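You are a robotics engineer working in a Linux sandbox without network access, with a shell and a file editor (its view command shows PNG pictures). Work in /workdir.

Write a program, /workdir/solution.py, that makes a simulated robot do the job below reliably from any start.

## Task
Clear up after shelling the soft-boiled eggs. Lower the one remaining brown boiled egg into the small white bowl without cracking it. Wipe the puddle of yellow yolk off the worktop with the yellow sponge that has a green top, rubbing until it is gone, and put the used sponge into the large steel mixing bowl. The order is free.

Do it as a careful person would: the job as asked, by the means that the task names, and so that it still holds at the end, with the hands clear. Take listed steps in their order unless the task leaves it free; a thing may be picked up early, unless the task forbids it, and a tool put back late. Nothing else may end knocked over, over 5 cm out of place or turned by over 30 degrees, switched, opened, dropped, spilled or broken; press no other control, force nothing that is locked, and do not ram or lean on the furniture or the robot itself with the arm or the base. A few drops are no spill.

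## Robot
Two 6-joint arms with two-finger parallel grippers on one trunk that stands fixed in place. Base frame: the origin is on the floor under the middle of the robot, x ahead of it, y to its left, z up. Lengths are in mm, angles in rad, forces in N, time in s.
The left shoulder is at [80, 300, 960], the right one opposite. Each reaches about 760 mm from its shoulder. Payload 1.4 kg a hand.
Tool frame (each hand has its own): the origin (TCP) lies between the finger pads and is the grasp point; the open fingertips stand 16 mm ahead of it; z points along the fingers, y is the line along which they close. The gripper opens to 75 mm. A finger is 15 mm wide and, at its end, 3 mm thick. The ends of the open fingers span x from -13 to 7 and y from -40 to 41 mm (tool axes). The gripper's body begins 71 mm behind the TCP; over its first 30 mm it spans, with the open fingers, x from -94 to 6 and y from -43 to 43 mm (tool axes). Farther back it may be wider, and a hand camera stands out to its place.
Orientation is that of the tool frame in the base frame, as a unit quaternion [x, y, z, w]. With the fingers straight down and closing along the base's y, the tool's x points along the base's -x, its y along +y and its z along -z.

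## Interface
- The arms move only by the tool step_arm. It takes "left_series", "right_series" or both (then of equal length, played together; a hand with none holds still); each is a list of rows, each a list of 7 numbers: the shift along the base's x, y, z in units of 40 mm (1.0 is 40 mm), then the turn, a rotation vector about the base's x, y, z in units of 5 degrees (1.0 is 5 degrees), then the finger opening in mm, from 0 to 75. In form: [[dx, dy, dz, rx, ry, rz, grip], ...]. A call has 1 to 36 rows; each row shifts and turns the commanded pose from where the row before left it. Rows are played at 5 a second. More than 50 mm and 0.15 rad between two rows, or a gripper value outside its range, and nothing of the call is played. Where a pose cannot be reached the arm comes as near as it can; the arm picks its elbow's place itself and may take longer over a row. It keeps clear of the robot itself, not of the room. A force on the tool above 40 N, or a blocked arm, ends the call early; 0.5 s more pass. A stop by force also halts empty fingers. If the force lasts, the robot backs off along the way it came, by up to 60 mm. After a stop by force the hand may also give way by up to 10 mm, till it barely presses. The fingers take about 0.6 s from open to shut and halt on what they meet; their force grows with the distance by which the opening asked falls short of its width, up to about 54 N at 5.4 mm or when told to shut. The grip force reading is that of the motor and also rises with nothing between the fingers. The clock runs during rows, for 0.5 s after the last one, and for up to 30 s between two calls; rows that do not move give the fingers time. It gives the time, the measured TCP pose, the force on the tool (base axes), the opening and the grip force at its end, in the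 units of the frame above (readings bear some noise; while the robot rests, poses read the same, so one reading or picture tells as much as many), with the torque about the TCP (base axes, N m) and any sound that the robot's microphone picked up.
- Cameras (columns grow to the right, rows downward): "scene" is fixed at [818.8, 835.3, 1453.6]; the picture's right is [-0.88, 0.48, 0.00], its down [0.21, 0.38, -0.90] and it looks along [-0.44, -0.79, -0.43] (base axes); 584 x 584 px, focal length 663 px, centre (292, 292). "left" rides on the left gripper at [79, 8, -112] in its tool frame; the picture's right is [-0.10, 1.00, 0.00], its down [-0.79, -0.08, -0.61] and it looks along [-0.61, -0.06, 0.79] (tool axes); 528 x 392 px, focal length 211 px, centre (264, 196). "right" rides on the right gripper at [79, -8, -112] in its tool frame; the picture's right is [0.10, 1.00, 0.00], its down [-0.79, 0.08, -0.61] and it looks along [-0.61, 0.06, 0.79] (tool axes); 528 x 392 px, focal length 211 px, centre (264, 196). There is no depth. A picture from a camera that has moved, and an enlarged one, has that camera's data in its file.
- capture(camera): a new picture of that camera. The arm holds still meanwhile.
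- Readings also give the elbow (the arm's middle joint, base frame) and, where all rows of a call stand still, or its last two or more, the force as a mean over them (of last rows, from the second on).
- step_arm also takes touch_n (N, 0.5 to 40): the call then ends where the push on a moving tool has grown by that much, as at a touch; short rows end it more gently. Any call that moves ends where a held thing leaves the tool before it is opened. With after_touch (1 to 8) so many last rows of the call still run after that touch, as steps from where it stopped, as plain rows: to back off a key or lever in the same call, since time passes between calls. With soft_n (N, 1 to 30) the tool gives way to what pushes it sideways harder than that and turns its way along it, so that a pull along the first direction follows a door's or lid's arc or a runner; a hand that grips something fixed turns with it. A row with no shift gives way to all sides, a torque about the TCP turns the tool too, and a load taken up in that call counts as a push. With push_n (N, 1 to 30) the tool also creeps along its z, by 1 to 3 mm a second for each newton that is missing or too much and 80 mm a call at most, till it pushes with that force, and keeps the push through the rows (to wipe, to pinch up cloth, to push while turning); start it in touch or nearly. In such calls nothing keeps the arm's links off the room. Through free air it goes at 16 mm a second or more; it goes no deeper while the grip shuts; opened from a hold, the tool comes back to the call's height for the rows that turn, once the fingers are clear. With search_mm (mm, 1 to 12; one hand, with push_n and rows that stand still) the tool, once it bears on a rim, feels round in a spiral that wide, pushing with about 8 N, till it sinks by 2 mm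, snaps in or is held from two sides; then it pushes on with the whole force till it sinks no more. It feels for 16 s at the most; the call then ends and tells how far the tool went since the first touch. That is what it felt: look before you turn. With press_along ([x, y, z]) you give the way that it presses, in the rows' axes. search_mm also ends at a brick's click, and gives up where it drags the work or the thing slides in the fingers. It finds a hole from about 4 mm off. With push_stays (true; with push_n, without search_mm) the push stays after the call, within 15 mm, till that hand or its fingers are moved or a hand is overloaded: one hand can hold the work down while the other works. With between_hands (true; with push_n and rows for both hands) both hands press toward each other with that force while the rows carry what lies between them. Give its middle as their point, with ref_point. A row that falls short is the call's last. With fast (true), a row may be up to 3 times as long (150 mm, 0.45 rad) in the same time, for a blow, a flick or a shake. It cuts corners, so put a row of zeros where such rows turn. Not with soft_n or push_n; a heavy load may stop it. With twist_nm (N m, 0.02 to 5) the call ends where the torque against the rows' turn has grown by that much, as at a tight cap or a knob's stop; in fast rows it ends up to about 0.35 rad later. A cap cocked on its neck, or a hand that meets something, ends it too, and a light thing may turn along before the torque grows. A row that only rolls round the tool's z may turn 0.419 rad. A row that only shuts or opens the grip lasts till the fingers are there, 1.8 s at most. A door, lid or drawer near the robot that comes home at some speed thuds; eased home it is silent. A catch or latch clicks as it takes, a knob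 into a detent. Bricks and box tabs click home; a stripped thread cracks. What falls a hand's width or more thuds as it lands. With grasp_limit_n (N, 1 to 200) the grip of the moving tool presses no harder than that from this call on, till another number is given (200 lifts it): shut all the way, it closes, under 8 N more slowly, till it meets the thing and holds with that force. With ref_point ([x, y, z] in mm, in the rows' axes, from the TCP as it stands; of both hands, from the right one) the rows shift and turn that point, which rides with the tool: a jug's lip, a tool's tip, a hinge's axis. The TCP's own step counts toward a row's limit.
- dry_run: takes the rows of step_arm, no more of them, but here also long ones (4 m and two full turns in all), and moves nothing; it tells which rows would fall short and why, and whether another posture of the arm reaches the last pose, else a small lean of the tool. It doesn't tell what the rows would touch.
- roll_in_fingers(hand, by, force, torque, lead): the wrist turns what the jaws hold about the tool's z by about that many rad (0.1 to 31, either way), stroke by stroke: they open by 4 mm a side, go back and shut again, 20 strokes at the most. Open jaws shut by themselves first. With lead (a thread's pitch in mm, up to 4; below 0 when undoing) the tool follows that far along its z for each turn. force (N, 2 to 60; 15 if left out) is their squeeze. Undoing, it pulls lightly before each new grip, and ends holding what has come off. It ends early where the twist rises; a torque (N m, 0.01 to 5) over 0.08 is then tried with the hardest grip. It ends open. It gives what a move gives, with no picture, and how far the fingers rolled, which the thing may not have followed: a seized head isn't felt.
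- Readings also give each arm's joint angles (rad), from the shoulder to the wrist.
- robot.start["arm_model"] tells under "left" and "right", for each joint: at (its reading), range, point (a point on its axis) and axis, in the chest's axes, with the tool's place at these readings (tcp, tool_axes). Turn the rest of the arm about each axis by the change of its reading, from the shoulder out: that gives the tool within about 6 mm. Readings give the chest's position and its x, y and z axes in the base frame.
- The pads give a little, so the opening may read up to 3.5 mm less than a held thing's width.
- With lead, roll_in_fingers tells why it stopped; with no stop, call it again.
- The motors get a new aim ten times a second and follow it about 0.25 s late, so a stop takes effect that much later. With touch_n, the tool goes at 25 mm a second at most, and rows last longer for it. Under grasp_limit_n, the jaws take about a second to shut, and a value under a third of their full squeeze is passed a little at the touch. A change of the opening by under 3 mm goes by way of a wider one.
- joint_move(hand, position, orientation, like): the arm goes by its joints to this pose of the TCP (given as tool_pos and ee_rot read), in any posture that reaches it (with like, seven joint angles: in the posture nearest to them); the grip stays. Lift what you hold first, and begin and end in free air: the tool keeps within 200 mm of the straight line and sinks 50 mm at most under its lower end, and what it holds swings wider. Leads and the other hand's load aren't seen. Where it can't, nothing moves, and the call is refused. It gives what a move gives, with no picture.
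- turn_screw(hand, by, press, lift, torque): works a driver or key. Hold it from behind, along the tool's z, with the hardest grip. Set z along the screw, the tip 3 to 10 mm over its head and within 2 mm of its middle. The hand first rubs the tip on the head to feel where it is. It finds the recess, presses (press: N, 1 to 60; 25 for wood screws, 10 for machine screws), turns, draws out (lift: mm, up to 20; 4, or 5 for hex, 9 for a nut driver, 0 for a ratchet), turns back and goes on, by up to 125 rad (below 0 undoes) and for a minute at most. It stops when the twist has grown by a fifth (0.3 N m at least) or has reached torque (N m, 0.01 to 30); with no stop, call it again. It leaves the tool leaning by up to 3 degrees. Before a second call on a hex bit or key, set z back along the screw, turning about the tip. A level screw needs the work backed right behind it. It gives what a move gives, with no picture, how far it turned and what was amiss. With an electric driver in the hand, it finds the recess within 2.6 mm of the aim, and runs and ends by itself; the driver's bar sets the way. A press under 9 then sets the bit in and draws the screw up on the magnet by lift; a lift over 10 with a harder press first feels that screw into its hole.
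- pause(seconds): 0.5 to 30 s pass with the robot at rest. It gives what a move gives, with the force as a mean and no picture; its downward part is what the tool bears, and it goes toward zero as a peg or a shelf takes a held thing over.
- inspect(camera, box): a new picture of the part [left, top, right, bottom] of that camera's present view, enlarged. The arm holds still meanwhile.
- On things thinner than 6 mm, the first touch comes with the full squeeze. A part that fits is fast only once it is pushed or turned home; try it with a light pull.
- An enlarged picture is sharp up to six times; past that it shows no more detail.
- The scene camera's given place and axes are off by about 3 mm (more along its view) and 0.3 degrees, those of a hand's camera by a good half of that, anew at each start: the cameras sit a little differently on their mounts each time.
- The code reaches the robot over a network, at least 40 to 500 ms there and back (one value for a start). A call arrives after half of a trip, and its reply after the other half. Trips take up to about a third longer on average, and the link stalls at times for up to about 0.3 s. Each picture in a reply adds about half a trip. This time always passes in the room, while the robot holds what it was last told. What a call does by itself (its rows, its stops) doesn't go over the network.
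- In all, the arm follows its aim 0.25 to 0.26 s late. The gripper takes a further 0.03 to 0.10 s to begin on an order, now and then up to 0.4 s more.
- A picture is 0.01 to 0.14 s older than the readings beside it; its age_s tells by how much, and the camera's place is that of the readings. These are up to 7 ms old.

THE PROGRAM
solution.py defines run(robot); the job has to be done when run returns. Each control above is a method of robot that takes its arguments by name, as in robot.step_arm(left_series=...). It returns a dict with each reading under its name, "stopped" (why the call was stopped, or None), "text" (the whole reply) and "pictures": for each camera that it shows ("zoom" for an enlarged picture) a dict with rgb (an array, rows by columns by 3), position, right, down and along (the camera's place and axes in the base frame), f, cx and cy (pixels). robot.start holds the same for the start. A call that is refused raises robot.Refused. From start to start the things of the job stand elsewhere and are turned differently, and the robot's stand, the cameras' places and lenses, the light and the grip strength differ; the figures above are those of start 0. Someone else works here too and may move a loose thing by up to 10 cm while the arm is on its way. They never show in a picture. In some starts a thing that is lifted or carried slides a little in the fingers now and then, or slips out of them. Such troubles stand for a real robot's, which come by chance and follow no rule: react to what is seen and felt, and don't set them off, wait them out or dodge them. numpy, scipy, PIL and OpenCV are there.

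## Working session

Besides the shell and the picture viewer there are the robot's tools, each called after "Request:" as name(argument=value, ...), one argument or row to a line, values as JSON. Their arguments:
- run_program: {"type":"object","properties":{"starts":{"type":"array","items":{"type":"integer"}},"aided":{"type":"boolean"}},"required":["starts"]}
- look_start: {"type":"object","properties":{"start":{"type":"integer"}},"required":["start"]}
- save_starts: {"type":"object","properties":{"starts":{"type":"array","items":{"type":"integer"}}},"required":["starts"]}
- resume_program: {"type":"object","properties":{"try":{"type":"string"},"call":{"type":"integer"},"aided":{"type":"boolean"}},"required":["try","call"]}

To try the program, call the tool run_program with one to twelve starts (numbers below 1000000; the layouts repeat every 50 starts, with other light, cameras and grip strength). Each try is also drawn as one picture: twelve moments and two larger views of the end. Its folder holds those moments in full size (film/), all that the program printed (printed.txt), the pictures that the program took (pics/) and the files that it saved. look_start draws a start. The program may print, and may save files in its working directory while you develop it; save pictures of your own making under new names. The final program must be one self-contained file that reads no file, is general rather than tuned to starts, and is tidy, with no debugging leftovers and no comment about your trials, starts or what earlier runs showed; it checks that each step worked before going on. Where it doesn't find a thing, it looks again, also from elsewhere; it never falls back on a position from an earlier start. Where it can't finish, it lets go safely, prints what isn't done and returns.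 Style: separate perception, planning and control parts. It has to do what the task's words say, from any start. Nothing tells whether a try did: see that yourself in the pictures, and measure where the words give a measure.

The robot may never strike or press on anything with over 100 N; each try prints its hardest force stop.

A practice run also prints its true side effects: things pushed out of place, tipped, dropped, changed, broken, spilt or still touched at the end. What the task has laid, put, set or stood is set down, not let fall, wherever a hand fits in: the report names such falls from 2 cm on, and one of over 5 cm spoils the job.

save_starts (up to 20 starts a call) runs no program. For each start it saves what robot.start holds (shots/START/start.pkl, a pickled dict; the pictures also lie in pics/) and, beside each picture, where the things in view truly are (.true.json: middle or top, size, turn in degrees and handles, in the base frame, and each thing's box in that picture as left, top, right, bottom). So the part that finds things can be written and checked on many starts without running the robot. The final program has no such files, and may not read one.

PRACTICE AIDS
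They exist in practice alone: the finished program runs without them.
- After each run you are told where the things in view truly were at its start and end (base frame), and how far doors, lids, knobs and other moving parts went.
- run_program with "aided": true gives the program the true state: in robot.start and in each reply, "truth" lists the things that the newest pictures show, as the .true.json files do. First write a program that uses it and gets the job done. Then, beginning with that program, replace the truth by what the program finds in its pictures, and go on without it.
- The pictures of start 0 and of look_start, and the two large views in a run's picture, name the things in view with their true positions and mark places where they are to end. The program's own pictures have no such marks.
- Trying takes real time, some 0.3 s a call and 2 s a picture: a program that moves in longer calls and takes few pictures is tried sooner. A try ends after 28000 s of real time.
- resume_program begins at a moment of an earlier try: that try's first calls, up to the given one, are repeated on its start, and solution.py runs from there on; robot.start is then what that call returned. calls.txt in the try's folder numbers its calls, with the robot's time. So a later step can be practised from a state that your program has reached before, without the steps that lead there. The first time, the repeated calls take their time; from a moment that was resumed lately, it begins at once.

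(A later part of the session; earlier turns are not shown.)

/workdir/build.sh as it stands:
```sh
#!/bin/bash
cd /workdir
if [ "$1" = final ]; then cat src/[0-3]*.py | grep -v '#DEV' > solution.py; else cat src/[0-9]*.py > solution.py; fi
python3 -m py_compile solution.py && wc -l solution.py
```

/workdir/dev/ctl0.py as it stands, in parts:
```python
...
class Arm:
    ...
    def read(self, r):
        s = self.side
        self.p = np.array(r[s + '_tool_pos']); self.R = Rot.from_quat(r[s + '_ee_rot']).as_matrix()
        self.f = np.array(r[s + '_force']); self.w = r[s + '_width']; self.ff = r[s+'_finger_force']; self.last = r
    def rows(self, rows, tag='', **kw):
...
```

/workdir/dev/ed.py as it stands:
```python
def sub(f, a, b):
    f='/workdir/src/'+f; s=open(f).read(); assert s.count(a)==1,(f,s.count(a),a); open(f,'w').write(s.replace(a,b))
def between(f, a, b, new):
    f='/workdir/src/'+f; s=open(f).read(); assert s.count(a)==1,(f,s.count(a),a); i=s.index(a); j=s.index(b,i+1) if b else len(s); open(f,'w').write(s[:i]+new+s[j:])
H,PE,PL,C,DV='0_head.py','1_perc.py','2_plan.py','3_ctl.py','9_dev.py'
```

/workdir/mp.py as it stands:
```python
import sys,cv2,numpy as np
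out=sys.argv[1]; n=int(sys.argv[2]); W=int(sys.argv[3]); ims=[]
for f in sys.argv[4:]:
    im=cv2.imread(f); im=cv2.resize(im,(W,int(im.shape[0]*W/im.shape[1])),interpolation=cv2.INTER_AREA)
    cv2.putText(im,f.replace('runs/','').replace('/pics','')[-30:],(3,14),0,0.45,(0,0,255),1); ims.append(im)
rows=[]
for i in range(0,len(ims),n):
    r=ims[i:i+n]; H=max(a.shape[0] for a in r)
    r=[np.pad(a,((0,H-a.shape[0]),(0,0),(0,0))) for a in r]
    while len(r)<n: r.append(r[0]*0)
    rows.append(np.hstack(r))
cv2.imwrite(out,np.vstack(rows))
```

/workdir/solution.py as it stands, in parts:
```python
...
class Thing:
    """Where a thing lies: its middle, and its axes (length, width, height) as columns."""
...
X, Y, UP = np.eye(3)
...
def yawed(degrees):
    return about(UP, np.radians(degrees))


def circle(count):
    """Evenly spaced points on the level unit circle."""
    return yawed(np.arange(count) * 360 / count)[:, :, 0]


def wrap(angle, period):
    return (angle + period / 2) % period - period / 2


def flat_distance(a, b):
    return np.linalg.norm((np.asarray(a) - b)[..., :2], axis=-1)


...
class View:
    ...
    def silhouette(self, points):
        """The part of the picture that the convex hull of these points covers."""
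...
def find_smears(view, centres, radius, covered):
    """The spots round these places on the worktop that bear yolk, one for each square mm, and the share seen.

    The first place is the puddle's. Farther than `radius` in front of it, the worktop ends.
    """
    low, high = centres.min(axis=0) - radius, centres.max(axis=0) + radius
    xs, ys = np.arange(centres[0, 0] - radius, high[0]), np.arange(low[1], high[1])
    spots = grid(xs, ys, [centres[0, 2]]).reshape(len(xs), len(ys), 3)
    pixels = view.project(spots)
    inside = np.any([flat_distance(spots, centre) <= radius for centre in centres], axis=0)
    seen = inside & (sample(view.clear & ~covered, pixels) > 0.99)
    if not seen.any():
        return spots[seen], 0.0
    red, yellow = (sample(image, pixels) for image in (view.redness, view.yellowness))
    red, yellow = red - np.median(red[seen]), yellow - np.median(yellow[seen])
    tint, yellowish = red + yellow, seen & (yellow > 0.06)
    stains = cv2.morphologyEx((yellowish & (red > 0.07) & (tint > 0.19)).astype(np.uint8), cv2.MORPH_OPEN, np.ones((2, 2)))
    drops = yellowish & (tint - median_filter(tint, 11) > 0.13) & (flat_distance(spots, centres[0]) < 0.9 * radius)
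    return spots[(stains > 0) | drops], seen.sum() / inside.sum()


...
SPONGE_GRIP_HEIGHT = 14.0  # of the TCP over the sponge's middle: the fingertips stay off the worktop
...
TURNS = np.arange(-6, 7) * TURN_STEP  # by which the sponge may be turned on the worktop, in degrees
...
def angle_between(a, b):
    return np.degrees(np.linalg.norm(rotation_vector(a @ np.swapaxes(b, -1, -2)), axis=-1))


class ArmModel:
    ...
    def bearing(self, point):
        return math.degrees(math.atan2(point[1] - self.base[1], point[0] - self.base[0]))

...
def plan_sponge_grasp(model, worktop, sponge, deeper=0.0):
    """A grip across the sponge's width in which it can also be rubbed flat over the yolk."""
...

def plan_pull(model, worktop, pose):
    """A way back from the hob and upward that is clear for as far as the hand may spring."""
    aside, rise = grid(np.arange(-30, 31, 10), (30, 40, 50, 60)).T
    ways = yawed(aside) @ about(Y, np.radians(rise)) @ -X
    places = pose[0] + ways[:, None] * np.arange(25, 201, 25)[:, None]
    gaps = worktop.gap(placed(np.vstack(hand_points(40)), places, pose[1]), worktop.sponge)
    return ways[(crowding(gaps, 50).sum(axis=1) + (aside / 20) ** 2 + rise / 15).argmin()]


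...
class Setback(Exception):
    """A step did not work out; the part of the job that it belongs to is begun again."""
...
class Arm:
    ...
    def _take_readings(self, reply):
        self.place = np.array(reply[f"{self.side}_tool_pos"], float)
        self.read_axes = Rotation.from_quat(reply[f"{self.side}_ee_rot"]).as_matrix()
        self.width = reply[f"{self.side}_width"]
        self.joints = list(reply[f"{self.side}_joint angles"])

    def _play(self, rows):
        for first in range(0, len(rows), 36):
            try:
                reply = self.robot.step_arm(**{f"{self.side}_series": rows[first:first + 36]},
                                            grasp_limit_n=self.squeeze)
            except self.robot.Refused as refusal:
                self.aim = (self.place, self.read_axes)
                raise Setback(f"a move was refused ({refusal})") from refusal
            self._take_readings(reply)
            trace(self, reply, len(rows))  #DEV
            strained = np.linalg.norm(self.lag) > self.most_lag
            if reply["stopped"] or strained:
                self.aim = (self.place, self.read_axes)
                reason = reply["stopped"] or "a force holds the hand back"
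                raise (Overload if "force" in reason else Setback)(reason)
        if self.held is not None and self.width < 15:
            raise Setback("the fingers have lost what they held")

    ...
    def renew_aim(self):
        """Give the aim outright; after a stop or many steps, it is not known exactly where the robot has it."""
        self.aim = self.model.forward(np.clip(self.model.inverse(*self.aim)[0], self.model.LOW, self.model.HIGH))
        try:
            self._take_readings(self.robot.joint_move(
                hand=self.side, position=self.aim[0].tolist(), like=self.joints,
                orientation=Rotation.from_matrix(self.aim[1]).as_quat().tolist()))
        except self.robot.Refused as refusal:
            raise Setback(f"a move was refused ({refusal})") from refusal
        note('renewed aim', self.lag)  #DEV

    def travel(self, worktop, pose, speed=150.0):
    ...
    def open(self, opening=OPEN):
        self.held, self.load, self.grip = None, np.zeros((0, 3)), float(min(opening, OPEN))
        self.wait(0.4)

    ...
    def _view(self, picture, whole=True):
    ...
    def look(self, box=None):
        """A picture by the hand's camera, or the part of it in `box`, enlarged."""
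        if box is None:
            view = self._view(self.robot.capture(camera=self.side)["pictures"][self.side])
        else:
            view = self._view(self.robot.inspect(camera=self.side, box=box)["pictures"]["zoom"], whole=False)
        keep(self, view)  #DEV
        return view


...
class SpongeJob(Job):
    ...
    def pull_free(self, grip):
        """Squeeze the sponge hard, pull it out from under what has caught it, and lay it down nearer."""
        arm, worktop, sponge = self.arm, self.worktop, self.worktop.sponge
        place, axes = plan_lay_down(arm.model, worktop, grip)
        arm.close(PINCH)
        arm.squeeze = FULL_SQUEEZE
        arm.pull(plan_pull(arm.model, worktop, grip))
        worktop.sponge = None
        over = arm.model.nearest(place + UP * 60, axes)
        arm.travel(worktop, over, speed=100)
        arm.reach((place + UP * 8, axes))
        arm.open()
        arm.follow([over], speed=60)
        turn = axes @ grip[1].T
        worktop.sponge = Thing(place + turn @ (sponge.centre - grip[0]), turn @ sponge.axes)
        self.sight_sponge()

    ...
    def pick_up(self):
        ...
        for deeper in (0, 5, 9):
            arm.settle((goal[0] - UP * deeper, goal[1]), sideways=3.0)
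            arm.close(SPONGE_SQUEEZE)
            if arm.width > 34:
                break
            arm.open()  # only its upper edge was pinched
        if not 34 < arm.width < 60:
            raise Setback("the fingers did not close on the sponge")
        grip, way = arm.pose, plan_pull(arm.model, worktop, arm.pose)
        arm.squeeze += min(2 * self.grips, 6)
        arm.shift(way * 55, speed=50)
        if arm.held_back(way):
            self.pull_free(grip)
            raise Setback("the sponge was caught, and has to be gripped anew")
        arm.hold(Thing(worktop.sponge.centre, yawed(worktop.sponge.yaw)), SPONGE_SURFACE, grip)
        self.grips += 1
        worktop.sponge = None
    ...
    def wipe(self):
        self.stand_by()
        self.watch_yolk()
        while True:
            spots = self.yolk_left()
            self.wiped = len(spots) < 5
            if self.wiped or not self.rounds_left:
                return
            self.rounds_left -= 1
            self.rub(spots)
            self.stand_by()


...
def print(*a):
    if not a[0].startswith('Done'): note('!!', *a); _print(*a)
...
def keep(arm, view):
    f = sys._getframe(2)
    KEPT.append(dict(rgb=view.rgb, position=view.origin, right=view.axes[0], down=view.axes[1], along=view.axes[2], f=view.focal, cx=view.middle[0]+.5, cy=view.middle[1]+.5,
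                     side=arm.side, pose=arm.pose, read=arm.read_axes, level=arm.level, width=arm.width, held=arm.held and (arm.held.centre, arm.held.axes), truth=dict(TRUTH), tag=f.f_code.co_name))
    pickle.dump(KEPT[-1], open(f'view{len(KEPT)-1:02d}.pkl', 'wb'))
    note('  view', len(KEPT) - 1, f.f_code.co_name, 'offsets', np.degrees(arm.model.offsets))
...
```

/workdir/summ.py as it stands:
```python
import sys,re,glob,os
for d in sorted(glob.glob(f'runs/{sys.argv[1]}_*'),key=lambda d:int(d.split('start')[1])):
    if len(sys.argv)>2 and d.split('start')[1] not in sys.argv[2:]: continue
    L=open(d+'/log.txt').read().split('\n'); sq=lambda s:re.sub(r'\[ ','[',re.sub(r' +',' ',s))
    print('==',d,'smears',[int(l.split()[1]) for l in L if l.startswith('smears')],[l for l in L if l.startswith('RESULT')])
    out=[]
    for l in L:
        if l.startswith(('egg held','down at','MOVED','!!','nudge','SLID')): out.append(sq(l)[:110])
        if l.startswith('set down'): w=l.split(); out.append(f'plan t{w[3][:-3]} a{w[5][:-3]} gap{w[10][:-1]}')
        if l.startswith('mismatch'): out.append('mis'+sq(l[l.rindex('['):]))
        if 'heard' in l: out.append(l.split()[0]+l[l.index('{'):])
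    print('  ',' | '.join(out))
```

```bash
cd /workdir; python3 summ.py 036 | grep == | cut -c9-70; python3 mp.py m.png 4 360 $(for d in runs/036_*; do ls $d/pics/*zoom.png | tail -1; done); grep -B34 'did not close' runs/036_start226/log.txt | grep -v -e likeness -e '  view' | cut -c1-150
```

```text
036_start222 smears [2899, 36, 0] ['RESULT True True True']
036_start223 smears [3010, 689, 0] ['RESULT True True True']
036_start225 smears [2831, 664, 31, 37, 0] ['RESULT True True 
036_start226 smears [6992, 270, 128, 0] ['RESULT True True Tru
036_start227 smears [3005, 1660, 32, 0] ['RESULT True True Tru
036_start228 smears [2586, 415, 69, 0] ['RESULT True True True
036_start229 smears [2700, 544, 0] ['RESULT True True True']
036_start230 smears [2570, 4] ['RESULT True True True']
036_start231 smears [3856, 999, 31, 51, 39, 0] ['RESULT True T
036_start232 smears [2972, 0] ['RESULT True True True']
036_start233 smears [2907, 0] ['RESULT True True True']
036_start234 smears [2579, 0] ['RESULT True True True']
sponge grasp cost 0.36
89 r travel<hover 6 [ 574.3 -193.7 1018.7] h32 t34 lag [ 2 -3 -3] F15 w75.0 0.1 | [ 603 -182  916] y33 932.0 tool [ 33  -5 102] 
steel bowl 0.28 0.13
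  see sponge stage 0 [ 603.3 -178.4  918.3] 33 err [0.3 3.6 2.3] 0
92 r reach<hover 6 [ 588.5 -190.5  978.5] h33 t33 lag [ 2 -1 -7] F8 w75.0 0.0 | [ 603 -182  916] y33 932.0 tool [19 -1 62] 
  see sponge stage 1 [ 603.2 -177.2  917.9] 34 err [0.2 4.8 1.9] 0
93 r reach<hover 3 [ 588.9 -188.8  971.8] h33 t32 lag [ 1  1 -5] F3 w75.0 0.2 | [ 603 -182  916] y33 932.0 tool [17 -2 55] 
  see sponge stage 1 [ 602.9 -175.6  918.3] 34 err [-0.1  6.4  2.3] 1
95 r reach<hover 4 [ 587.  -187.   962.3] h33 t33 lag [0 1 7] F5 w75.0 0.2 | [ 603 -182  916] y33 932.0 tool [11 -5 48] 
  see sponge stage 1 [ 603.3 -175.1  918.8] 33 err [0.3 6.9 2.8] 0
97 r reach<pick_up 6 [ 599.1 -175.8  947.8] h34 t35 lag [ 2  0 -8] F4 w75.0 0.1 | [ 604 -182  916] y35 932.0 tool [18 -8 27] 
98 r shift<settle 2 [ 602.9 -175.5  943.1] h34 t35 lag [  0  -1 -12] F3 w75.0 0.1 | [ 605 -182  918] y37 937.0 tool [16 -6 19] 
99 r shift<settle 2 [ 606.3 -176.8  932.9] h33 t36 lag [-5 -1 -9] F10 w75.0 0.0 | [ 608 -186  924] y39 951.0 tool [ 8 -8  5] 
100 r shift<settle 1 [ 601.2 -178.2  924.4] h33 t35 lag [-5  2  0] F9 w75.0 0.0 | [ 618 -194  933] y30 965.0 tool [ -9 -23  -4] 
101 r shift<close 3 [ 599.  -178.2  926.7] h33 t34 lag [ 0  1 -2] F7 w75.0 0.0 | [ 616 -194  933] y28 965.0 tool [ -8 -23  -2] 
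105 r wait<close<pick_up 2 [ 599.  -176.9  925.1] h33 t34 lag [ 0 -1 -1] F6 w26.9 7.2 | [ 604 -176  933] y33 965.0 tool [-8 -2 -4] 
106 r wait<close<pick_up 2 [ 599.  -176.9  925.1] h33 t34 lag [ 0 -1 -1] F4 w26.9 7.7 | [ 604 -176  933] y33 965.0 tool [-8 -2 -4] 
108 r wait<open<pick_up 2 [ 598.9 -176.6  925.1] h33 t34 lag [ 0 -1 -1] F1 w74.8 0.1 | [ 604 -176  933] y33 965.0 tool [-8 -2 -4] 
109 r shift<close 3 [ 598.9 -176.6  925.1] h33 t34 lag [0 0 0] F3 w74.8 0.1 | [ 604 -176  933] y33 965.0 tool [-8 -2 -4] 
113 r wait<close<pick_up 2 [ 598.6 -176.2  924.2] h33 t34 lag [ 0 -1  1] F2 w26.6 7.2 | [ 604 -175  933] y33 965.0 tool [-9 -2 -4] 
114 r wait<close<pick_up 2 [ 598.6 -176.2  924.2] h33 t34 lag [ 0 -1  1] F1 w26.6 7.7 | [ 604 -175  933] y33 965.0 tool [-9 -2 -4] 
115 r wait<open<pick_up 2 [ 598.7 -176.4  924.3] h33 t34 lag [ 0 -1  0] F3 w74.8 0.1 | [ 604 -175  933] y33 965.0 tool [-9 -2 -4] 
117 r shift<close 3 [ 598.5 -175.9  924.3] h33 t34 lag [ 0 -1  0] F4 w74.8 0.1 | [ 604 -175  933] y33 965.0 tool [-9 -2 -4] 
121 r wait<close<pick_up 2 [ 598.3 -175.9  923.6] h33 t34 lag [ 1 -1  1] F0 w26.6 7.6 | [ 604 -175  933] y33 965.0 tool [-10  -2  -5] 
122 r wait<close<pick_up 2 [ 598.3 -175.9  923.6] h33 t34 lag [ 1 -1  1] F1 w26.6 7.7 | [ 604 -175  933] y33 965.0 tool [-10  -2  -5] 
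123 r wait<open<pick_up 2 [ 598.3 -175.8  923.6] h33 t34 lag [ 1 -1  1] F1 w74.5 0.0 | [ 604 -175  933] y33 965.0 tool [-10  -2  -5] 
!! Setback: the fingers did not close on the sponge
```

View /workdir/m.png

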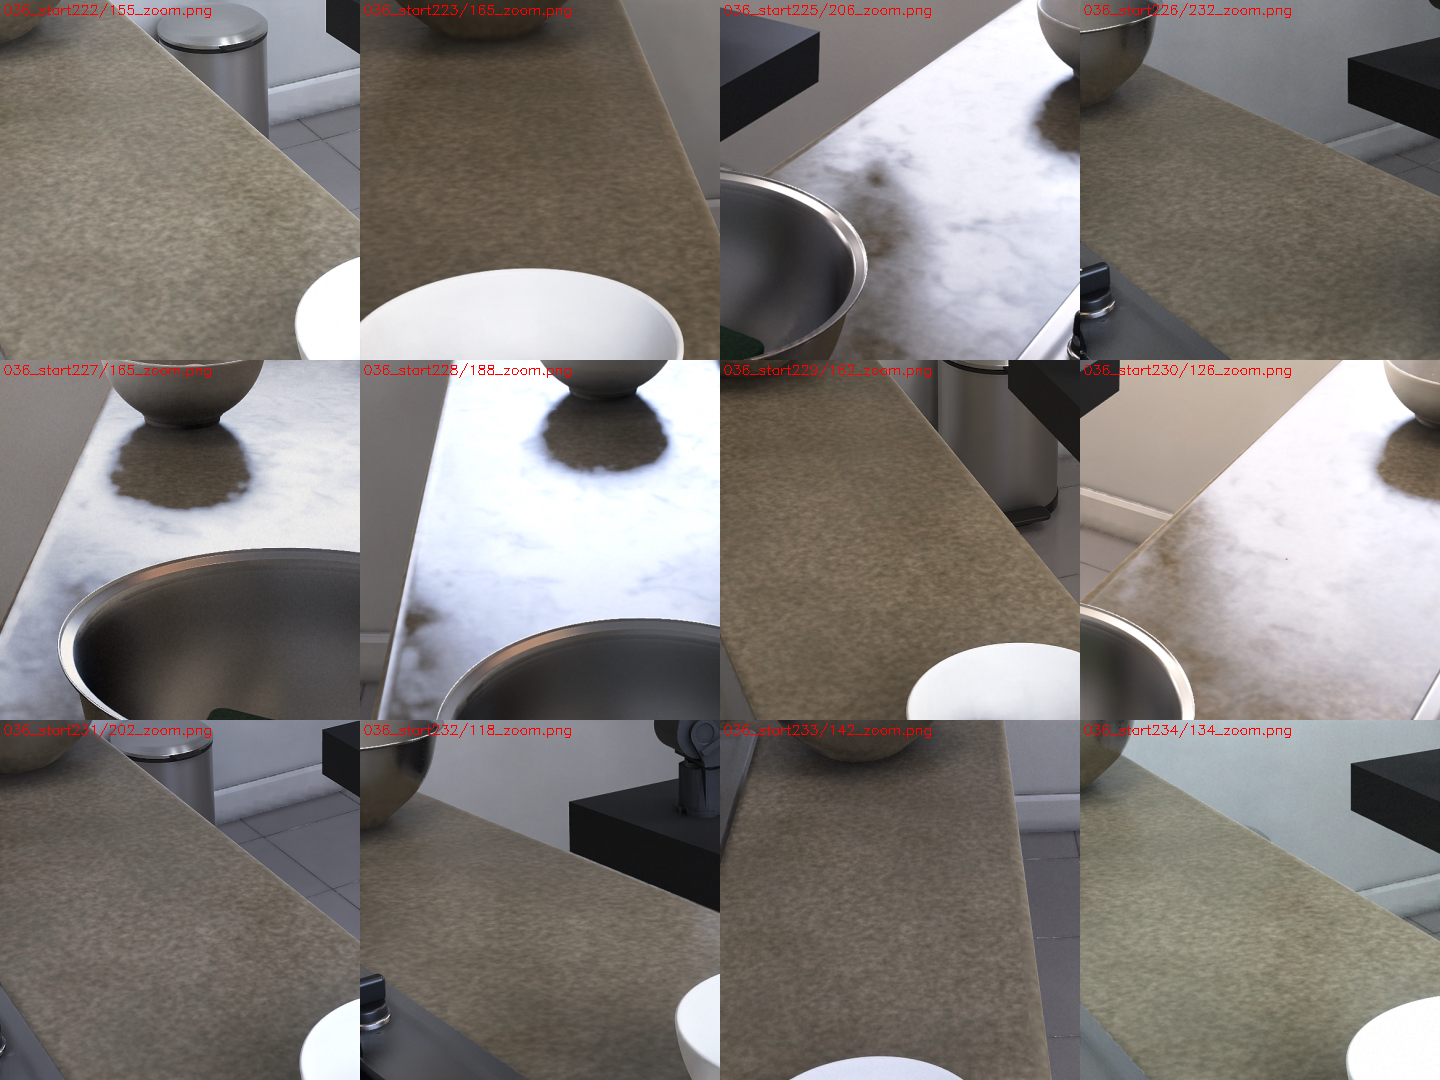

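```bash
cd /workdir && grep -A48 'did not close' runs/036_start226/log.txt | grep -v -e likeness -e 'steel' | cut -c1-140 | head -34; grep -B40 'did not close' runs/036_start226/log.txt | grep '  view' | tail -2; grep look_at_yolk runs/036_start227/log.txt | tail -1
```

```text
!! Setback: the fingers did not close on the sponge
124 r wait<open<recover 2 [ 598.3 -175.8  923.6] h33 t34 lag [ 1 -1  1] F1 w74.5 0.1 | [ 604 -175  933] y33 965.0 tool [-10  -2  -5] 
127 r recover<succeeds 12 [ 583.7 -178.  1011.6] h33 t33 lag [-1 -1 12] F2 w74.5 0.1 | [ 604 -175  933] y33 965.0 tool [27 -9 76] 
renewed aim [-1.5  1.   8.7]
  see sponge locate [ 601.  -171.9  932.1] 33 err [-3.   3.1 -0.9] 0
131 r travel<sight_sponge 8 [ 547.4 -186.7 1022.6] h14 t31 lag [0 2 5] F8 w74.5 0.0 | [ 604 -175  933] y33 965.0 tool [ -3  -2 107] 
  view 15 sight_sponge offsets [-0.2  0.2  0.3 -2.8]
  see sponge sight [ 607.4 -170.   931.7] 32 err [ 3.4  5.  -1.3] -1
sponge grasp cost 0.07
topple -1.00 0.00 35.00 -1.62
136 r wait<open<topple 2 [ 547.2 -186.4 1022.7] h13 t31 lag [0 2 5] F3 w0.0 0.0 | [ 604 -175  933] y33 965.0 tool [ -3  -2 107] 
139 r travel<topple 9 [ 609.5 -217.  1010.9] h13 t35 lag [ 3 -1 -3] F7 w0.0 0.0 | [ 604 -175  933] y33 965.0 tool [41 42 66] 
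141 r reach<topple 8 [ 627.9 -216.3  962.4] h13 t36 lag [ 1 -1 -8] F1 w0.0 0.1 | [ 604 -175  933] y33 965.0 tool [28 46 16] 
144 r reach<topple 10 [ 584.8 -148.   948.7] h13 t35 lag [-4  5  1] F7 w0.0 0.1 | [ 579 -133  916] y32 932.0 tool [21 16 25] 
146 r shift<topple 9 [ 581.1 -146.1 1024.6] h13 t36 lag [ 0  3 -5] F8 w0.0 0.0 | [ 579 -133  916] y32 932.0 tool [63 14 89] 
148 r wait<open<topple 2 [ 581.1 -146.1 1024.7] h13 t36 lag [ 0  3 -5] F3 w75.0 0.0 | [ 579 -133  916] y32 932.0 tool [63 14 89] 
150 r travel<sight_sponge 6 [ 555.6 -181.2 1022.5] h13 t31 lag [-2 -1  5] F2 w75.0 0.0 | [ 579 -133  916] y32 932.0 tool [ 27  42 108] 
  view 16 sight_sponge offsets [-0.1  0.2  0.3 -2.7]
  see sponge sight [ 580.5 -130.   918.8] 32 err [1.5 3.  2.8] 0
151 r travel<sight_sponge 4 [ 532.3 -149.5 1022.5] h18 t30 lag [-4  2  6] F2 w75.0 0.1 | [ 579 -133  916] y32 932.0 tool [  9   2 117] 
  view 17 sight_sponge offsets [-0.1  0.2  0.3 -2.7]
  see sponge sight [ 578.6 -127.2  919. ] 32 err [-0.4  5.8  3. ] 0
sponge grasp cost 0.00
153 r travel<hover 5 [ 548.8 -144.6 1018.7] h32 t34 lag [ 1 -1 -4] F1 w75.0 0.2 | [ 579 -133  916] y32 932.0 tool [ 31  -6 103] 
  view 18 hover offsets [ 0.   0.2  0.4 -2.6]
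  see sponge stage 0 [ 577.8 -130.1  919.2] 32 err [-1.2  2.9  3.2] 0
156 r reach<hover 6 [ 561.5 -140.8  981.2] h32 t34 lag [  1   0 -10] F2 w75.0 0.1 | [ 579 -133  916] y32 932.0 tool [21 -2 65] 
  view 19 hover offsets [ 0.1  0.2  0.4 -2.5]
  see sponge stage 1 [ 578.9 -128.3  917.3] 33 err [-0.1  4.7  1.3] 0
158 r reach<pick_up 8 [ 577.7 -133.1  930. ] h32 t34 lag [ 0  3 -8] F2 w75.0 0.1 | [ 579 -133  916] y32 932.0 tool [ 7 -1 12] 
159 r shift<settle 1 [ 576.  -130.7  927.8] h32 t34 lag [-1  3 -6] F6 w75.0 0.1 | [ 579 -133  916] y32 932.0 tool [ 6 -3 11] 
160 r shift<close 3 [ 576.2 -131.2  927.6] h32 t34 lag [ 0  2 -3] F3 w75.0 0.0 | [ 579 -133  916] y32 932.0 tool [ 5 -3 10] 
163 r wait<close<pick_up 2 [ 577.1 -130.1  929.9] h33 t34 lag [-1  1 -5] F2 w45.1 5.2 | [ 578 -132  917] y33 934.0 tool [ 7 -2 11] 
164 r wait<close<pick_up 2 [ 577.1 -130.1  930. ] h33 t34 lag [-1  1 -5] F2 w45.1 6.3 | [ 578 -132  917] y33 934.0 tool [ 8 -2 11] 
  view 13 hover offsets [-0.3  0.2  0.3 -2.9]
  view 14 hover offsets [-0.1  0.2  0.3 -2.8]
  view 22 look_at_yolk offsets [ 0.2  3.  -1.3  3.2]
```

```bash
cd /workdir && cat > /tmp/e.py <<'EOF'
exec(open('/workdir/dev/ed.py').read())
sub(C,'self.wiped = len(spots) < 5','self.wiped = len(spots) < 2')
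sub(C,'''    def _play(self, rows):
        for first in range(0, len(rows), 36):
            try:
                reply = self.robot.step_arm(**{f"{self.side}_series": rows[first:first + 36]},
                                            grasp_limit_n=self.squeeze)
            except self.robot.Refused as refusal:
                self.aim = (self.place, self.read_axes)
                raise Setback(f"a move was refused ({refusal})") from refusal
''','''    def _call(self, control, **arguments):
        try:
            return control(**arguments)
        except self.robot.Refused as refusal:
            self.aim = (self.place, self.read_axes)
            raise Setback(f"a call was refused ({refusal})") from refusal

    def _play(self, rows):
        for first in range(0, len(rows), 36):
            series = {f"{self.side}_series": rows[first:first + 36]}
            reply = self._call(self.robot.step_arm, grasp_limit_n=self.squeeze, **series)
''')
sub(C,'''        try:
            self._take_readings(self.robot.joint_move(
                hand=self.side, position=self.aim[0].tolist(), like=self.joints,
                orientation=Rotation.from_matrix(self.aim[1]).as_quat().tolist()))
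        except self.robot.Refused as refusal:
            raise Setback(f"a move was refused ({refusal})") from refusal
''','''        position, orientation = self.aim[0].tolist(), Rotation.from_matrix(self.aim[1]).as_quat().tolist()
        self._take_readings(self._call(self.robot.joint_move, hand=self.side, position=position,
                                       orientation=orientation, like=self.joints))
''')
sub(C,'''            view = self._view(self.robot.capture(camera=self.side)["pictures"][self.side])
        else:
            view = self._view(self.robot.inspect(camera=self.side, box=box)["pictures"]["zoom"], whole=False)
        keep(self, view)  #DEV
        return view
''','''            picture = self._call(self.robot.capture, camera=self.side)["pictures"][self.side]
        else:
            picture = self._call(self.robot.inspect, camera=self.side, box=box)["pictures"]["zoom"]
        view = self._view(picture, whole=box is None); keep(self, view); return view  #DEV
        return self._view(picture, whole=box is None)
''')
EOF
python3 /tmp/e.py && ./build.sh final && cat > dev/lint.py <<'EOF'
import ast,re,builtins,collections
s=open('/workdir/solution.py').read(); t=ast.parse(s)
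words=collections.Counter(n.id if isinstance(n,ast.Name) else n.attr for n in ast.walk(t) if isinstance(n,(ast.Name,ast.Attribute)) and isinstance(n.ctx,ast.Load))
defs=set()
for n in ast.walk(t):
    if isinstance(n,(ast.FunctionDef,ast.ClassDef)): defs.add(n.name)
    elif isinstance(n,ast.Name) and isinstance(n.ctx,ast.Store): defs.add(n.id)
    elif isinstance(n,ast.Attribute) and isinstance(n.ctx,ast.Store): defs.add(n.attr)
    elif isinstance(n,ast.alias): defs.add(n.asname or n.name)
    elif isinstance(n,ast.arg): defs.add(n.arg)
    elif isinstance(n,ast.ExceptHandler) and n.name: defs.add(n.name)
print('unused',[d for d in defs if not words[d]])
print('undefined',{n.id for n in ast.walk(t) if isinstance(n,ast.Name) and n.id not in defs and not hasattr(builtins,n.id)})
for f in ast.walk(t):
    if isinstance(f,ast.FunctionDef):
        st={n.id for n in ast.walk(f) if isinstance(n,ast.Name) and isinstance(n.ctx,ast.Store)}|{a.arg for a in f.args.args}
        ld={n.id for n in ast.walk(f) if isinstance(n,ast.Name) and isinstance(n.ctx,ast.Load)}
        if st-ld-{'_','self'}: print('local unused',f.name,st-ld-{'_','self'})
for i,l in enumerate(s.split('\n'),1):
    if len(l)>120: print(i,len(l),l.strip())
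print([l for l in s.split('\n') if re.search(r'note\(|trace\(|compare\(|DEV|truth|open\(["\']|pickle',l)])
EOF
python3 dev/lint.py
```

```text
1696 solution.py
unused ['run', '_']
undefined set()
local unused plan_pull {'model'}
392 123 stains = cv2.morphologyEx((yellowish & (red > 0.07) & (tint > 0.19)).astype(np.uint8), cv2.MORPH_OPEN, np.ones((2, 2)))
475 121 return view.silhouette(np.vstack([foot + UP * height + circle(24) * (radius + 12) for radius, height in shape.wall]))
700 122 count = max(1, math.ceil(np.linalg.norm(end[0] - start[0]) / step), math.ceil(angle_between(start[1], end[1]) / turn))
803 123 grasp = np.array([plan_sponge_grasp(model, worktop, Thing(centre, yawed(sponge.yaw + turn)))[1] for turn in TURNS])
805 122 yield shift, (np.minimum(2 * grasp, 25 + flat_distance(centre, model.base) / 10) + (skew / 25) ** 2 * (grasp < 12)
856 121 places.append(sponge.centre + frame @ (depth[last] - 10, (left[last] + right[last]) / 2, SPONGE_GRIP_HEIGHT - 6))
[]
```

```bash
cd /workdir && cat > /tmp/e.py <<'EOF'
exec(open('/workdir/dev/ed.py').read())
sub(PE,'''    stains = cv2.morphologyEx((yellowish & (red > 0.07) & (tint > 0.19)).astype(np.uint8), cv2.MORPH_OPEN, np.ones((2, 2)))
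''','''    stains = yellowish & (red > 0.07) & (tint > 0.19)
    stains = cv2.morphologyEx(stains.astype(np.uint8), cv2.MORPH_OPEN, np.ones((2, 2))) > 0
''')
sub(PE,'spots[(stains > 0) | drops]','spots[stains | drops]')
sub(PE,'''    return view.silhouette(np.vstack([foot + UP * height + circle(24) * (radius + 12) for radius, height in shape.wall]))
''','''    rings = [foot + UP * height + circle(24) * (radius + 12) for radius, height in shape.wall]
    return view.silhouette(np.vstack(rings))
''')
sub(PL,'''    count = max(1, math.ceil(np.linalg.norm(end[0] - start[0]) / step), math.ceil(angle_between(start[1], end[1]) / turn))
''','''    count = math.ceil(max(1, np.linalg.norm(end[0] - start[0]) / step, angle_between(start[1], end[1]) / turn))
''')
sub(PL,'''        grasp = np.array([plan_sponge_grasp(model, worktop, Thing(centre, yawed(sponge.yaw + turn)))[1] for turn in TURNS])
        skew = wrap(sponge.yaw + TURNS - model.bearing(centre), 180)
        yield shift, (np.minimum(2 * grasp, 25 + flat_distance(centre, model.base) / 10) + (skew / 25) ** 2 * (grasp < 12)
                      + tight + np.linalg.norm(shift) / 40 + np.abs(TURNS) / 60)
''','''        yaws = sponge.yaw + TURNS
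        grasp = np.array([plan_sponge_grasp(model, worktop, Thing(centre, yawed(yaw)))[1] for yaw in yaws])
        skew = wrap(yaws - model.bearing(centre), 180)
        out_of_reach = 25 + flat_distance(centre, model.base) / 10
        yield shift, (np.minimum(2 * grasp, out_of_reach) + (skew / 25) ** 2 * (grasp < 12)
                      + tight + np.linalg.norm(shift) / 40 + np.abs(TURNS) / 60)
''')
sub(PL,'''        places.append(sponge.centre + frame @ (depth[last] - 10, (left[last] + right[last]) / 2, SPONGE_GRIP_HEIGHT - 6))
''','''        middle = (left[last] + right[last]) / 2
        places.append(sponge.centre + frame @ (depth[last] - 10, middle, SPONGE_GRIP_HEIGHT - 6))
''')
sub(PL,'def plan_pull(model, worktop, pose)','def plan_pull(worktop, pose)')
sub(C,'plan_pull(arm.model, worktop, grip)','plan_pull(worktop, grip)')
sub(C,'plan_pull(arm.model, worktop, arm.pose)','plan_pull(worktop, arm.pose)')
EOF
python3 /tmp/e.py && ./build.sh final && python3 dev/lint.py && grep -n 'plan_pull' solution.py && md5sum solution.py
```

```text
1701 solution.py
unused ['run', '_']
undefined set()
[]
869:def plan_pull(worktop, pose):
1536:        arm.pull(plan_pull(worktop, grip))
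1596:        grip, way = arm.pose, plan_pull(worktop, arm.pose)
bff4ff1295764dd2d67477786d416c36  solution.py
```

Request:
run_program(
  starts=[335,336,337,338,313,324,339,302],
)

```text
start 335: the program ran to its end; ended at 281 s after 119 calls; force stops 0; side effects: none; picture: runs/037_start335/film.png
truly, at the start (base frame, mm): boiled egg middle [560.0, 87.0, 920.0], turned -70.0 degrees; cereal bowl middle [583.0, 255.0, 934.0], turned 71.0 degrees; sponge middle [669.0, -132.0, 916.0]; steel mixing bowl middle [617.0, -428.0, 950.0], turned 169.0 degrees; back right burner knob middle [769.0, -217.0, 916.0], turned to 0.0 degrees (shut 0.0, open 150.0); front right burner knob middle [769.0, -151.0, 916.0], turned to 0.0 degrees (shut 0.0, open 150.0); top wide unit pan drawer middle [786.0, -185.0, 775.0], slid to 0.0 (shut 0.0, open 660.0); top narrow unit drawer middle [790.0, 375.0, 778.0], slid to 0.0 (shut 0.0, open 660.0); middle burner knob middle [769.0, -85.0, 916.0], turned to 0.0 degrees (shut 0.0, open 150.0)
truly, at the end (base frame, mm): boiled egg middle [594.0, 256.0, 928.0], turned -19.0 degrees; cereal bowl middle [583.0, 255.0, 934.0], turned 71.0 degrees; sponge middle [613.0, -427.0, 925.0]; steel mixing bowl middle [617.0, -428.0, 950.0], turned 169.0 degrees
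truly, parts that move: back right burner knob turns from 0 (shut) to 150 (open) degrees: 0 at the start, 0 to 0 on the way, 0 at the end; front right burner knob turns from 0 (shut) to 150 (open) degrees: 0 at the start, 0 to 0 on the way, 0 at the end; top wide unit pan drawer slides from 0 (shut) to 660 (open) mm: 0 at the start, 0 to 0 on the way, 0 at the end; top narrow unit drawer slides from 0 (shut) to 660 (open) mm: 0 at the start, 0 to 0 on the way, 0 at the end; middle burner knob turns from 0 (shut) to 150 (open) degrees: 0 at the start, 0 to 0 on the way, 0 at the end; back left burner knob turns from 0 (shut) to 150 (open) degrees: 0 at the start, 0 to 0 on the way, 0 at the end; front left burner knob turns from 0 (shut) to 150 (open) degrees: 0 at the start, 0 to 0 on the way, 0 at the end; second narrow unit drawer slides from 0 (shut) to 660 (open) mm: 0 at the start, 0 to 0 on the way, 0 at the end
Done: lowering the egg into the white bowl
Done: wiping up the yolk
Done: putting the sponge into the steel bowl

start 336: the program ran to its end; ended at 373 s after 155 calls; force stops 0; side effects: none; picture: runs/037_start336/film.png
truly, at the start (base frame, mm): boiled egg middle [510.0, 137.0, 920.0], turned -70.0 degrees; cereal bowl middle [547.0, 371.0, 934.0], turned 40.0 degrees; sponge middle [611.0, -115.0, 916.0]; steel mixing bowl middle [508.0, -342.0, 950.0], turned 96.0 degrees; back right burner knob middle [719.0, -167.0, 916.0], turned to 0.0 degrees (shut 0.0, open 150.0)
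truly, at the end (base frame, mm): boiled egg middle [559.0, 374.0, 928.0], turned 5.0 degrees; cereal bowl middle [547.0, 371.0, 934.0], turned 40.0 degrees; sponge middle [500.0, -344.0, 926.0]; steel mixing bowl middle [508.0, -342.0, 950.0], turned 96.0 degrees
truly, parts that move: back right burner knob turns from 0 (shut) to 150 (open) degrees: 0 at the start, 0 to 0 on the way, 0 at the end; back left burner knob turns from 0 (shut) to 150 (open) degrees: 0 at the start, 0 to 0 on the way, 0 at the end; front left burner knob turns from 0 (shut) to 150 (open) degrees: 0 at the start, 0 to 0 on the way, 0 at the end; middle burner knob turns from 0 (shut) to 150 (open) degrees: 0 at the start, 0 to 0 on the way, 0 at the end; front right burner knob turns from 0 (shut) to 150 (open) degrees: 0 at the start, 0 to 0 on the way, 0 at the end; top narrow unit drawer slides from 0 (shut) to 660 (open) mm: 0 at the start, 0 to 0 on the way, 0 at the end; top wide unit pan drawer slides from 0 (shut) to 660 (open) mm: 0 at the start, 0 to 0 on the way, 0 at the end; second narrow unit drawer slides from 0 (shut) to 660 (open) mm: 0 at the start, 0 to 0 on the way, 0 at the end
Done: lowering the egg into the white bowl
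Done: wiping up the yolk
Done: putting the sponge into the steel bowl

start 337: the program ran to its end; ended at 316 s after 127 calls; force stops 0; side effects: none; picture: runs/037_start337/film.png
truly, at the start (base frame, mm): boiled egg middle [460.0, 187.0, 920.0], turned -70.0 degrees; cereal bowl middle [506.0, 347.0, 934.0], turned 105.0 degrees; sponge middle [509.0, -104.0, 916.0]; steel mixing bowl middle [502.0, -398.0, 950.0], turned 90.0 degrees; back left burner knob middle [669.0, 147.0, 916.0], turned to 0.0 degrees (shut 0.0, open 150.0); back right burner knob middle [669.0, -117.0, 916.0], turned to 0.0 degrees (shut 0.0, open 150.0); front left burner knob middle [669.0, 81.0, 916.0], turned to 0.0 degrees (shut 0.0, open 150.0); top narrow unit drawer middle [690.0, 475.0, 778.0], slid to 0.0 (shut 0.0, open 660.0); front right burner knob middle [669.0, -51.0, 916.0], turned to 0.0 degrees (shut 0.0, open 150.0)
truly, at the end (base frame, mm): boiled egg middle [522.0, 350.0, 928.0], turned 7.0 degrees; cereal bowl middle [506.0, 347.0, 934.0], turned 105.0 degrees; sponge middle [505.0, -401.0, 924.0]; steel mixing bowl middle [503.0, -398.0, 950.0], turned 90.0 degrees
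truly, parts that move: back left burner knob turns from 0 (shut) to 150 (open) degrees: 0 at the start, 0 to 0 on the way, 0 at the end; back right burner knob turns from 0 (shut) to 150 (open) degrees: 0 at the start, 0 to 0 on the way, 0 at the end; front left burner knob turns from 0 (shut) to 150 (open) degrees: 0 at the start, 0 to 0 on the way, 0 at the end; top narrow unit drawer slides from 0 (shut) to 660 (open) mm: 0 at the start, 0 to 0 on the way, 0 at the end; front right burner knob turns from 0 (shut) to 150 (open) degrees: 0 at the start, 0 to 0 on the way, 0 at the end; middle burner knob turns from 0 (shut) to 150 (open) degrees: 0 at the start, 0 to 0 on the way, 0 at the end; top wide unit pan drawer slides from 0 (shut) to 660 (open) mm: 0 at the start, 0 to 0 on the way, 0 at the end
Done: lowering the egg into the white bowl
Done: wiping up the yolk
Done: putting the sponge into the steel bowl

start 338: the program ran to its end; ended at 208 s after 102 calls; force stops 0; side effects: none; picture: runs/037_start338/film.png
truly, at the start (base frame, mm): boiled egg middle [560.0, 187.0, 920.0], turned -70.0 degrees; cereal bowl middle [609.0, 368.0, 934.0], turned 62.0 degrees; sponge middle [530.0, -75.0, 916.0]; steel mixing bowl middle [566.0, -313.0, 950.0], turned -114.0 degrees; back left burner knob middle [769.0, 147.0, 916.0], turned to 0.0 degrees (shut 0.0, open 150.0); front left burner knob middle [769.0, 81.0, 916.0], turned to 0.0 degrees (shut 0.0, open 150.0); top narrow unit drawer middle [790.0, 475.0, 778.0], slid to 0.0 (shut 0.0, open 660.0)
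truly, at the end (base frame, mm): boiled egg middle [625.0, 373.0, 928.0], turned -6.0 degrees; cereal bowl middle [609.0, 368.0, 934.0], turned 62.0 degrees; sponge middle [562.0, -317.0, 925.0]; steel mixing bowl middle [566.0, -313.0, 950.0], turned -114.0 degrees
truly, parts that move: back left burner knob turns from 0 (shut) to 150 (open) degrees: 0 at the start, 0 to 0 on the way, 0 at the end; front left burner knob turns from 0 (shut) to 150 (open) degrees: 0 at the start, 0 to 0 on the way, 0 at the end; top narrow unit drawer slides from 0 (shut) to 660 (open) mm: 0 at the start, 0 to 0 on the way, 0 at the end; middle burner knob turns from 0 (shut) to 150 (open) degrees: 0 at the start, 0 to 0 on the way, 0 at the end; front right burner knob turns from 0 (shut) to 150 (open) degrees: 0 at the start, 0 to 0 on the way, 0 at the end; back right burner knob turns from 0 (shut) to 150 (open) degrees: 0 at the start, 0 to 0 on the way, 0 at the end; top wide unit pan drawer slides from 0 (shut) to 660 (open) mm: 0 at the start, 0 to 0 on the way, 0 at the end; second narrow unit drawer slides from 0 (shut) to 660 (open) mm: 0 at the start, 0 to 0 on the way, 0 at the end
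Done: lowering the egg into the white bowl
Done: wiping up the yolk
Done: putting the sponge into the steel bowl

start 313: the program ran to its end; ended at 766 s after 273 calls; force stops 0; side effects: none; picture: runs/037_start313/film.png
truly, at the start (base frame, mm): boiled egg middle [460.0, 237.0, 920.0], turned -70.0 degrees; cereal bowl middle [469.0, 421.0, 934.0], turned -165.0 degrees; sponge middle [581.0, 11.0, 916.0]; steel mixing bowl middle [486.0, -224.0, 950.0], turned -8.0 degrees; back left burner knob middle [669.0, 197.0, 916.0], turned to 0.0 degrees (shut 0.0, open 150.0); front left burner knob middle [669.0, 131.0, 916.0], turned to 0.0 degrees (shut 0.0, open 150.0); middle burner knob middle [669.0, 65.0, 916.0], turned to 0.0 degrees (shut 0.0, open 150.0)
truly, at the end (base frame, mm): boiled egg middle [480.0, 426.0, 928.0], turned -1.0 degrees; cereal bowl middle [469.0, 421.0, 934.0], turned -165.0 degrees; sponge middle [497.0, -241.0, 924.0]; steel mixing bowl middle [494.0, -241.0, 950.0], turned -9.0 degrees
truly, parts that move: back left burner knob turns from 0 (shut) to 150 (open) degrees: 0 at the start, 0 to 0 on the way, 0 at the end; front left burner knob turns from 0 (shut) to 150 (open) degrees: 0 at the start, 0 to 0 on the way, 0 at the end; middle burner knob turns from 0 (shut) to 150 (open) degrees: 0 at the start, 0 to 0 on the way, 0 at the end; front right burner knob turns from 0 (shut) to 150 (open) degrees: 0 at the start, 0 to 0 on the way, 0 at the end; back right burner knob turns from 0 (shut) to 150 (open) degrees: 0 at the start, 0 to 0 on the way, 0 at the end; top wide unit pan drawer slides from 0 (shut) to 660 (open) mm: 0 at the start, 0 to 0 on the way, 0 at the end
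Setback: the sponge was caught, and has to be gripped anew
Done: lowering the egg into the white bowl
Done: wiping up the yolk
Done: putting the sponge into the steel bowl

start 324: the program ran to its end; ended at 431 s after 195 calls; force stops 0; side effects: none; picture: runs/037_start324/film.png
truly, at the start (base frame, mm): boiled egg middle [560.0, 187.0, 920.0], turned -70.0 degrees; cereal bowl middle [551.0, 319.0, 934.0], turned 96.0 degrees; sponge middle [684.0, -62.0, 921.0]; steel mixing bowl middle [556.0, -344.0, 950.0], turned 23.0 degrees
truly, at the end (base frame, mm): boiled egg middle [555.0, 322.0, 928.0], turned 146.0 degrees; cereal bowl middle [551.0, 325.0, 934.0], turned 95.0 degrees; sponge middle [585.0, -280.0, 924.0]; steel mixing bowl middle [587.0, -277.0, 950.0], turned 22.0 degrees
truly, parts that move: front left burner knob turns from 0 (shut) to 150 (open) degrees: 0 at the start, 0 to 0 on the way, 0 at the end; back left burner knob turns from 0 (shut) to 150 (open) degrees: 0 at the start, 0 to 0 on the way, 0 at the end; middle burner knob turns from 0 (shut) to 150 (open) degrees: 0 at the start, 0 to 0 on the way, 0 at the end; front right burner knob turns from 0 (shut) to 150 (open) degrees: 0 at the start, 0 to 0 on the way, 0 at the end; back right burner knob turns from 0 (shut) to 150 (open) degrees: 0 at the start, 0 to 0 on the way, 0 at the end; top wide unit pan drawer slides from 0 (shut) to 660 (open) mm: 0 at the start, 0 to 0 on the way, 0 at the end; top narrow unit drawer slides from 0 (shut) to 660 (open) mm: 0 at the start, 0 to 0 on the way, 0 at the end; second narrow unit drawer slides from 0 (shut) to 660 (open) mm: 0 at the start, 0 to 0 on the way, 0 at the end
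Setback: the bowl stood too near the egg
Done: lowering the egg into the white bowl
Done: wiping up the yolk
Done: putting the sponge into the steel bowl

start 339: the program ran to its end; ended at 158 s after 80 calls; force stops 1, the hardest at 40 N; side effects: none; picture: runs/037_start339/film.png
truly, at the start (base frame, mm): boiled egg middle [560.0, 187.0, 920.0], turned -70.0 degrees; cereal bowl middle [605.0, 444.0, 934.0], turned 134.0 degrees; sponge middle [688.0, -67.0, 933.0]; steel mixing bowl middle [580.0, -381.0, 950.0], turned -82.0 degrees; back left burner knob middle [769.0, 147.0, 916.0], turned to 0.0 degrees (shut 0.0, open 150.0); back right burner knob middle [769.0, -117.0, 916.0], turned to 0.0 degrees (shut 0.0, open 150.0); front left burner knob middle [769.0, 81.0, 916.0], turned to 0.0 degrees (shut 0.0, open 150.0); top narrow unit drawer middle [790.0, 475.0, 778.0], slid to 0.0 (shut 0.0, open 660.0); front right burner knob middle [769.0, -51.0, 916.0], turned to 0.0 degrees (shut 0.0, open 150.0)
truly, at the end (base frame, mm): boiled egg middle [617.0, 458.0, 929.0], turned -67.0 degrees; cereal bowl middle [605.0, 444.0, 934.0], turned 134.0 degrees; sponge middle [688.0, -65.0, 933.0]; steel mixing bowl middle [580.0, -381.0, 950.0], turned -82.0 degrees
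truly, parts that move: back left burner knob turns from 0 (shut) to 150 (open) degrees: 0 at the start, 0 to 0 on the way, 0 at the end; back right burner knob turns from 0 (shut) to 150 (open) degrees: 0 at the start, 0 to 0 on the way, 0 at the end; front left burner knob turns from 0 (shut) to 150 (open) degrees: 0 at the start, 0 to 0 on the way, 0 at the end; top narrow unit drawer slides from 0 (shut) to 660 (open) mm: 0 at the start, 0 to 0 on the way, 0 at the end; front right burner knob turns from 0 (shut) to 150 (open) degrees: 0 at the start, 0 to 0 on the way, 0 at the end; middle burner knob turns from 0 (shut) to 150 (open) degrees: 0 at the start, 0 to 0 on the way, 0 at the end; top wide unit pan drawer slides from 0 (shut) to 660 (open) mm: 0 at the start, 0 to 0 on the way, 0 at the end
Giving up: the load is stuck fast
Done: lowering the egg into the white bowl
NOT done: wiping up the yolk
NOT done: putting the sponge into the steel bowl

start 302: the program ran to its end; ended at 425 s after 160 calls; force stops 0; side effects: none; picture: runs/037_start302/film.png
truly, at the start (base frame, mm): boiled egg middle [660.0, 187.0, 920.0], turned -70.0 degrees; cereal bowl middle [685.0, 425.0, 934.0], turned 9.0 degrees; sponge middle [764.0, -26.0, 916.0]; steel mixing bowl middle [668.0, -393.0, 950.0], turned 104.0 degrees
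truly, at the end (base frame, mm): boiled egg middle [693.0, 429.0, 928.0], turned -7.0 degrees; cereal bowl middle [683.0, 426.0, 934.0], turned 6.0 degrees; sponge middle [688.0, -397.0, 929.0]; steel mixing bowl middle [673.0, -394.0, 950.0], turned 105.0 degrees
truly, parts that move: back left burner knob turns from 0 (shut) to 150 (open) degrees: 0 at the start, 0 to 0 on the way, 0 at the end; front left burner knob turns from 0 (shut) to 150 (open) degrees: 0 at the start, 0 to 0 on the way, 0 at the end; middle burner knob turns from 0 (shut) to 150 (open) degrees: 0 at the start, 0 to 0 on the way, 0 at the end; front right burner knob turns from 0 (shut) to 150 (open) degrees: 0 at the start, 0 to 0 on the way, 0 at the end; back right burner knob turns from 0 (shut) to 150 (open) degrees: 0 at the start, 0 to 0 on the way, 0 at the end; top narrow unit drawer slides from 0 (shut) to 660 (open) mm: 0 at the start, 0 to 0 on the way, 0 at the end; top wide unit pan drawer slides from 0 (shut) to 660 (open) mm: 0 at the start, 0 to 0 on the way, 0 at the end; second narrow unit drawer slides from 0 (shut) to 660 (open) mm: 0 at the start, 0 to 0 on the way, 0 at the end
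Done: lowering the egg into the white bowl
Done: wiping up the yolk
Done: putting the sponge into the steel bowl
```

```bash
cd /workdir; head -5 runs/037_start313/calls.txt | cut -c1-200; ls runs/037_start313 | head; ls runs/037_start313/pics | grep png | tr '\n' ' '; echo; ls runs/037_start324/pics | grep scene.png | tr '\n' ' '; python3 mp.py m.png 5 320 runs/037_start313/pics/*zoom.png; python3 mp.py m2.png 6 260 runs/037_start324/pics/*scene.png
```

```text
1 2.3 s step_arm
2 5.7 s step_arm
3 7.6 s step_arm
4 10.9 s step_arm
5 11.2 s capture
calls.txt
film
film.png
pics
printed.txt
solution.py
000_left.png 000_right.png 000_scene.png 007_scene.png 009_scene.png 010_left.png 012_left.png 015_left.png 017_left.png 022_left.png 026_left.png 028_left.png 041_left.png 044_scene.png 045_scene.png 048_right.png 050_right.png 053_scene.png 054_right.png 056_right.png 059_right.png 061_right.png 063_right.png 066_right.png 091_right.png 093_right.png 098_scene.png 100_right.png 102_scene.png 103_right.png 105_right.png 116_left.png 117_zoom.png 118_left.png 119_zoom.png 143_left.png 144_zoom.png 168_left.png 169_zoom.png 193_left.png 194_zoom.png 218_left.png 219_zoom.png 241_left.png 242_zoom.png 265_left.png 266_zoom.png 285_left.png 286_zoom.png 302_left.png 303_zoom.png 306_right.png 308_right.png 318_right.png 
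000_scene.png 007_scene.png 010_scene.png 033_scene.png 035_scene.png 039_scene.png 075_scene.png 076_scene.png 100_scene.png 125_scene.png 
```

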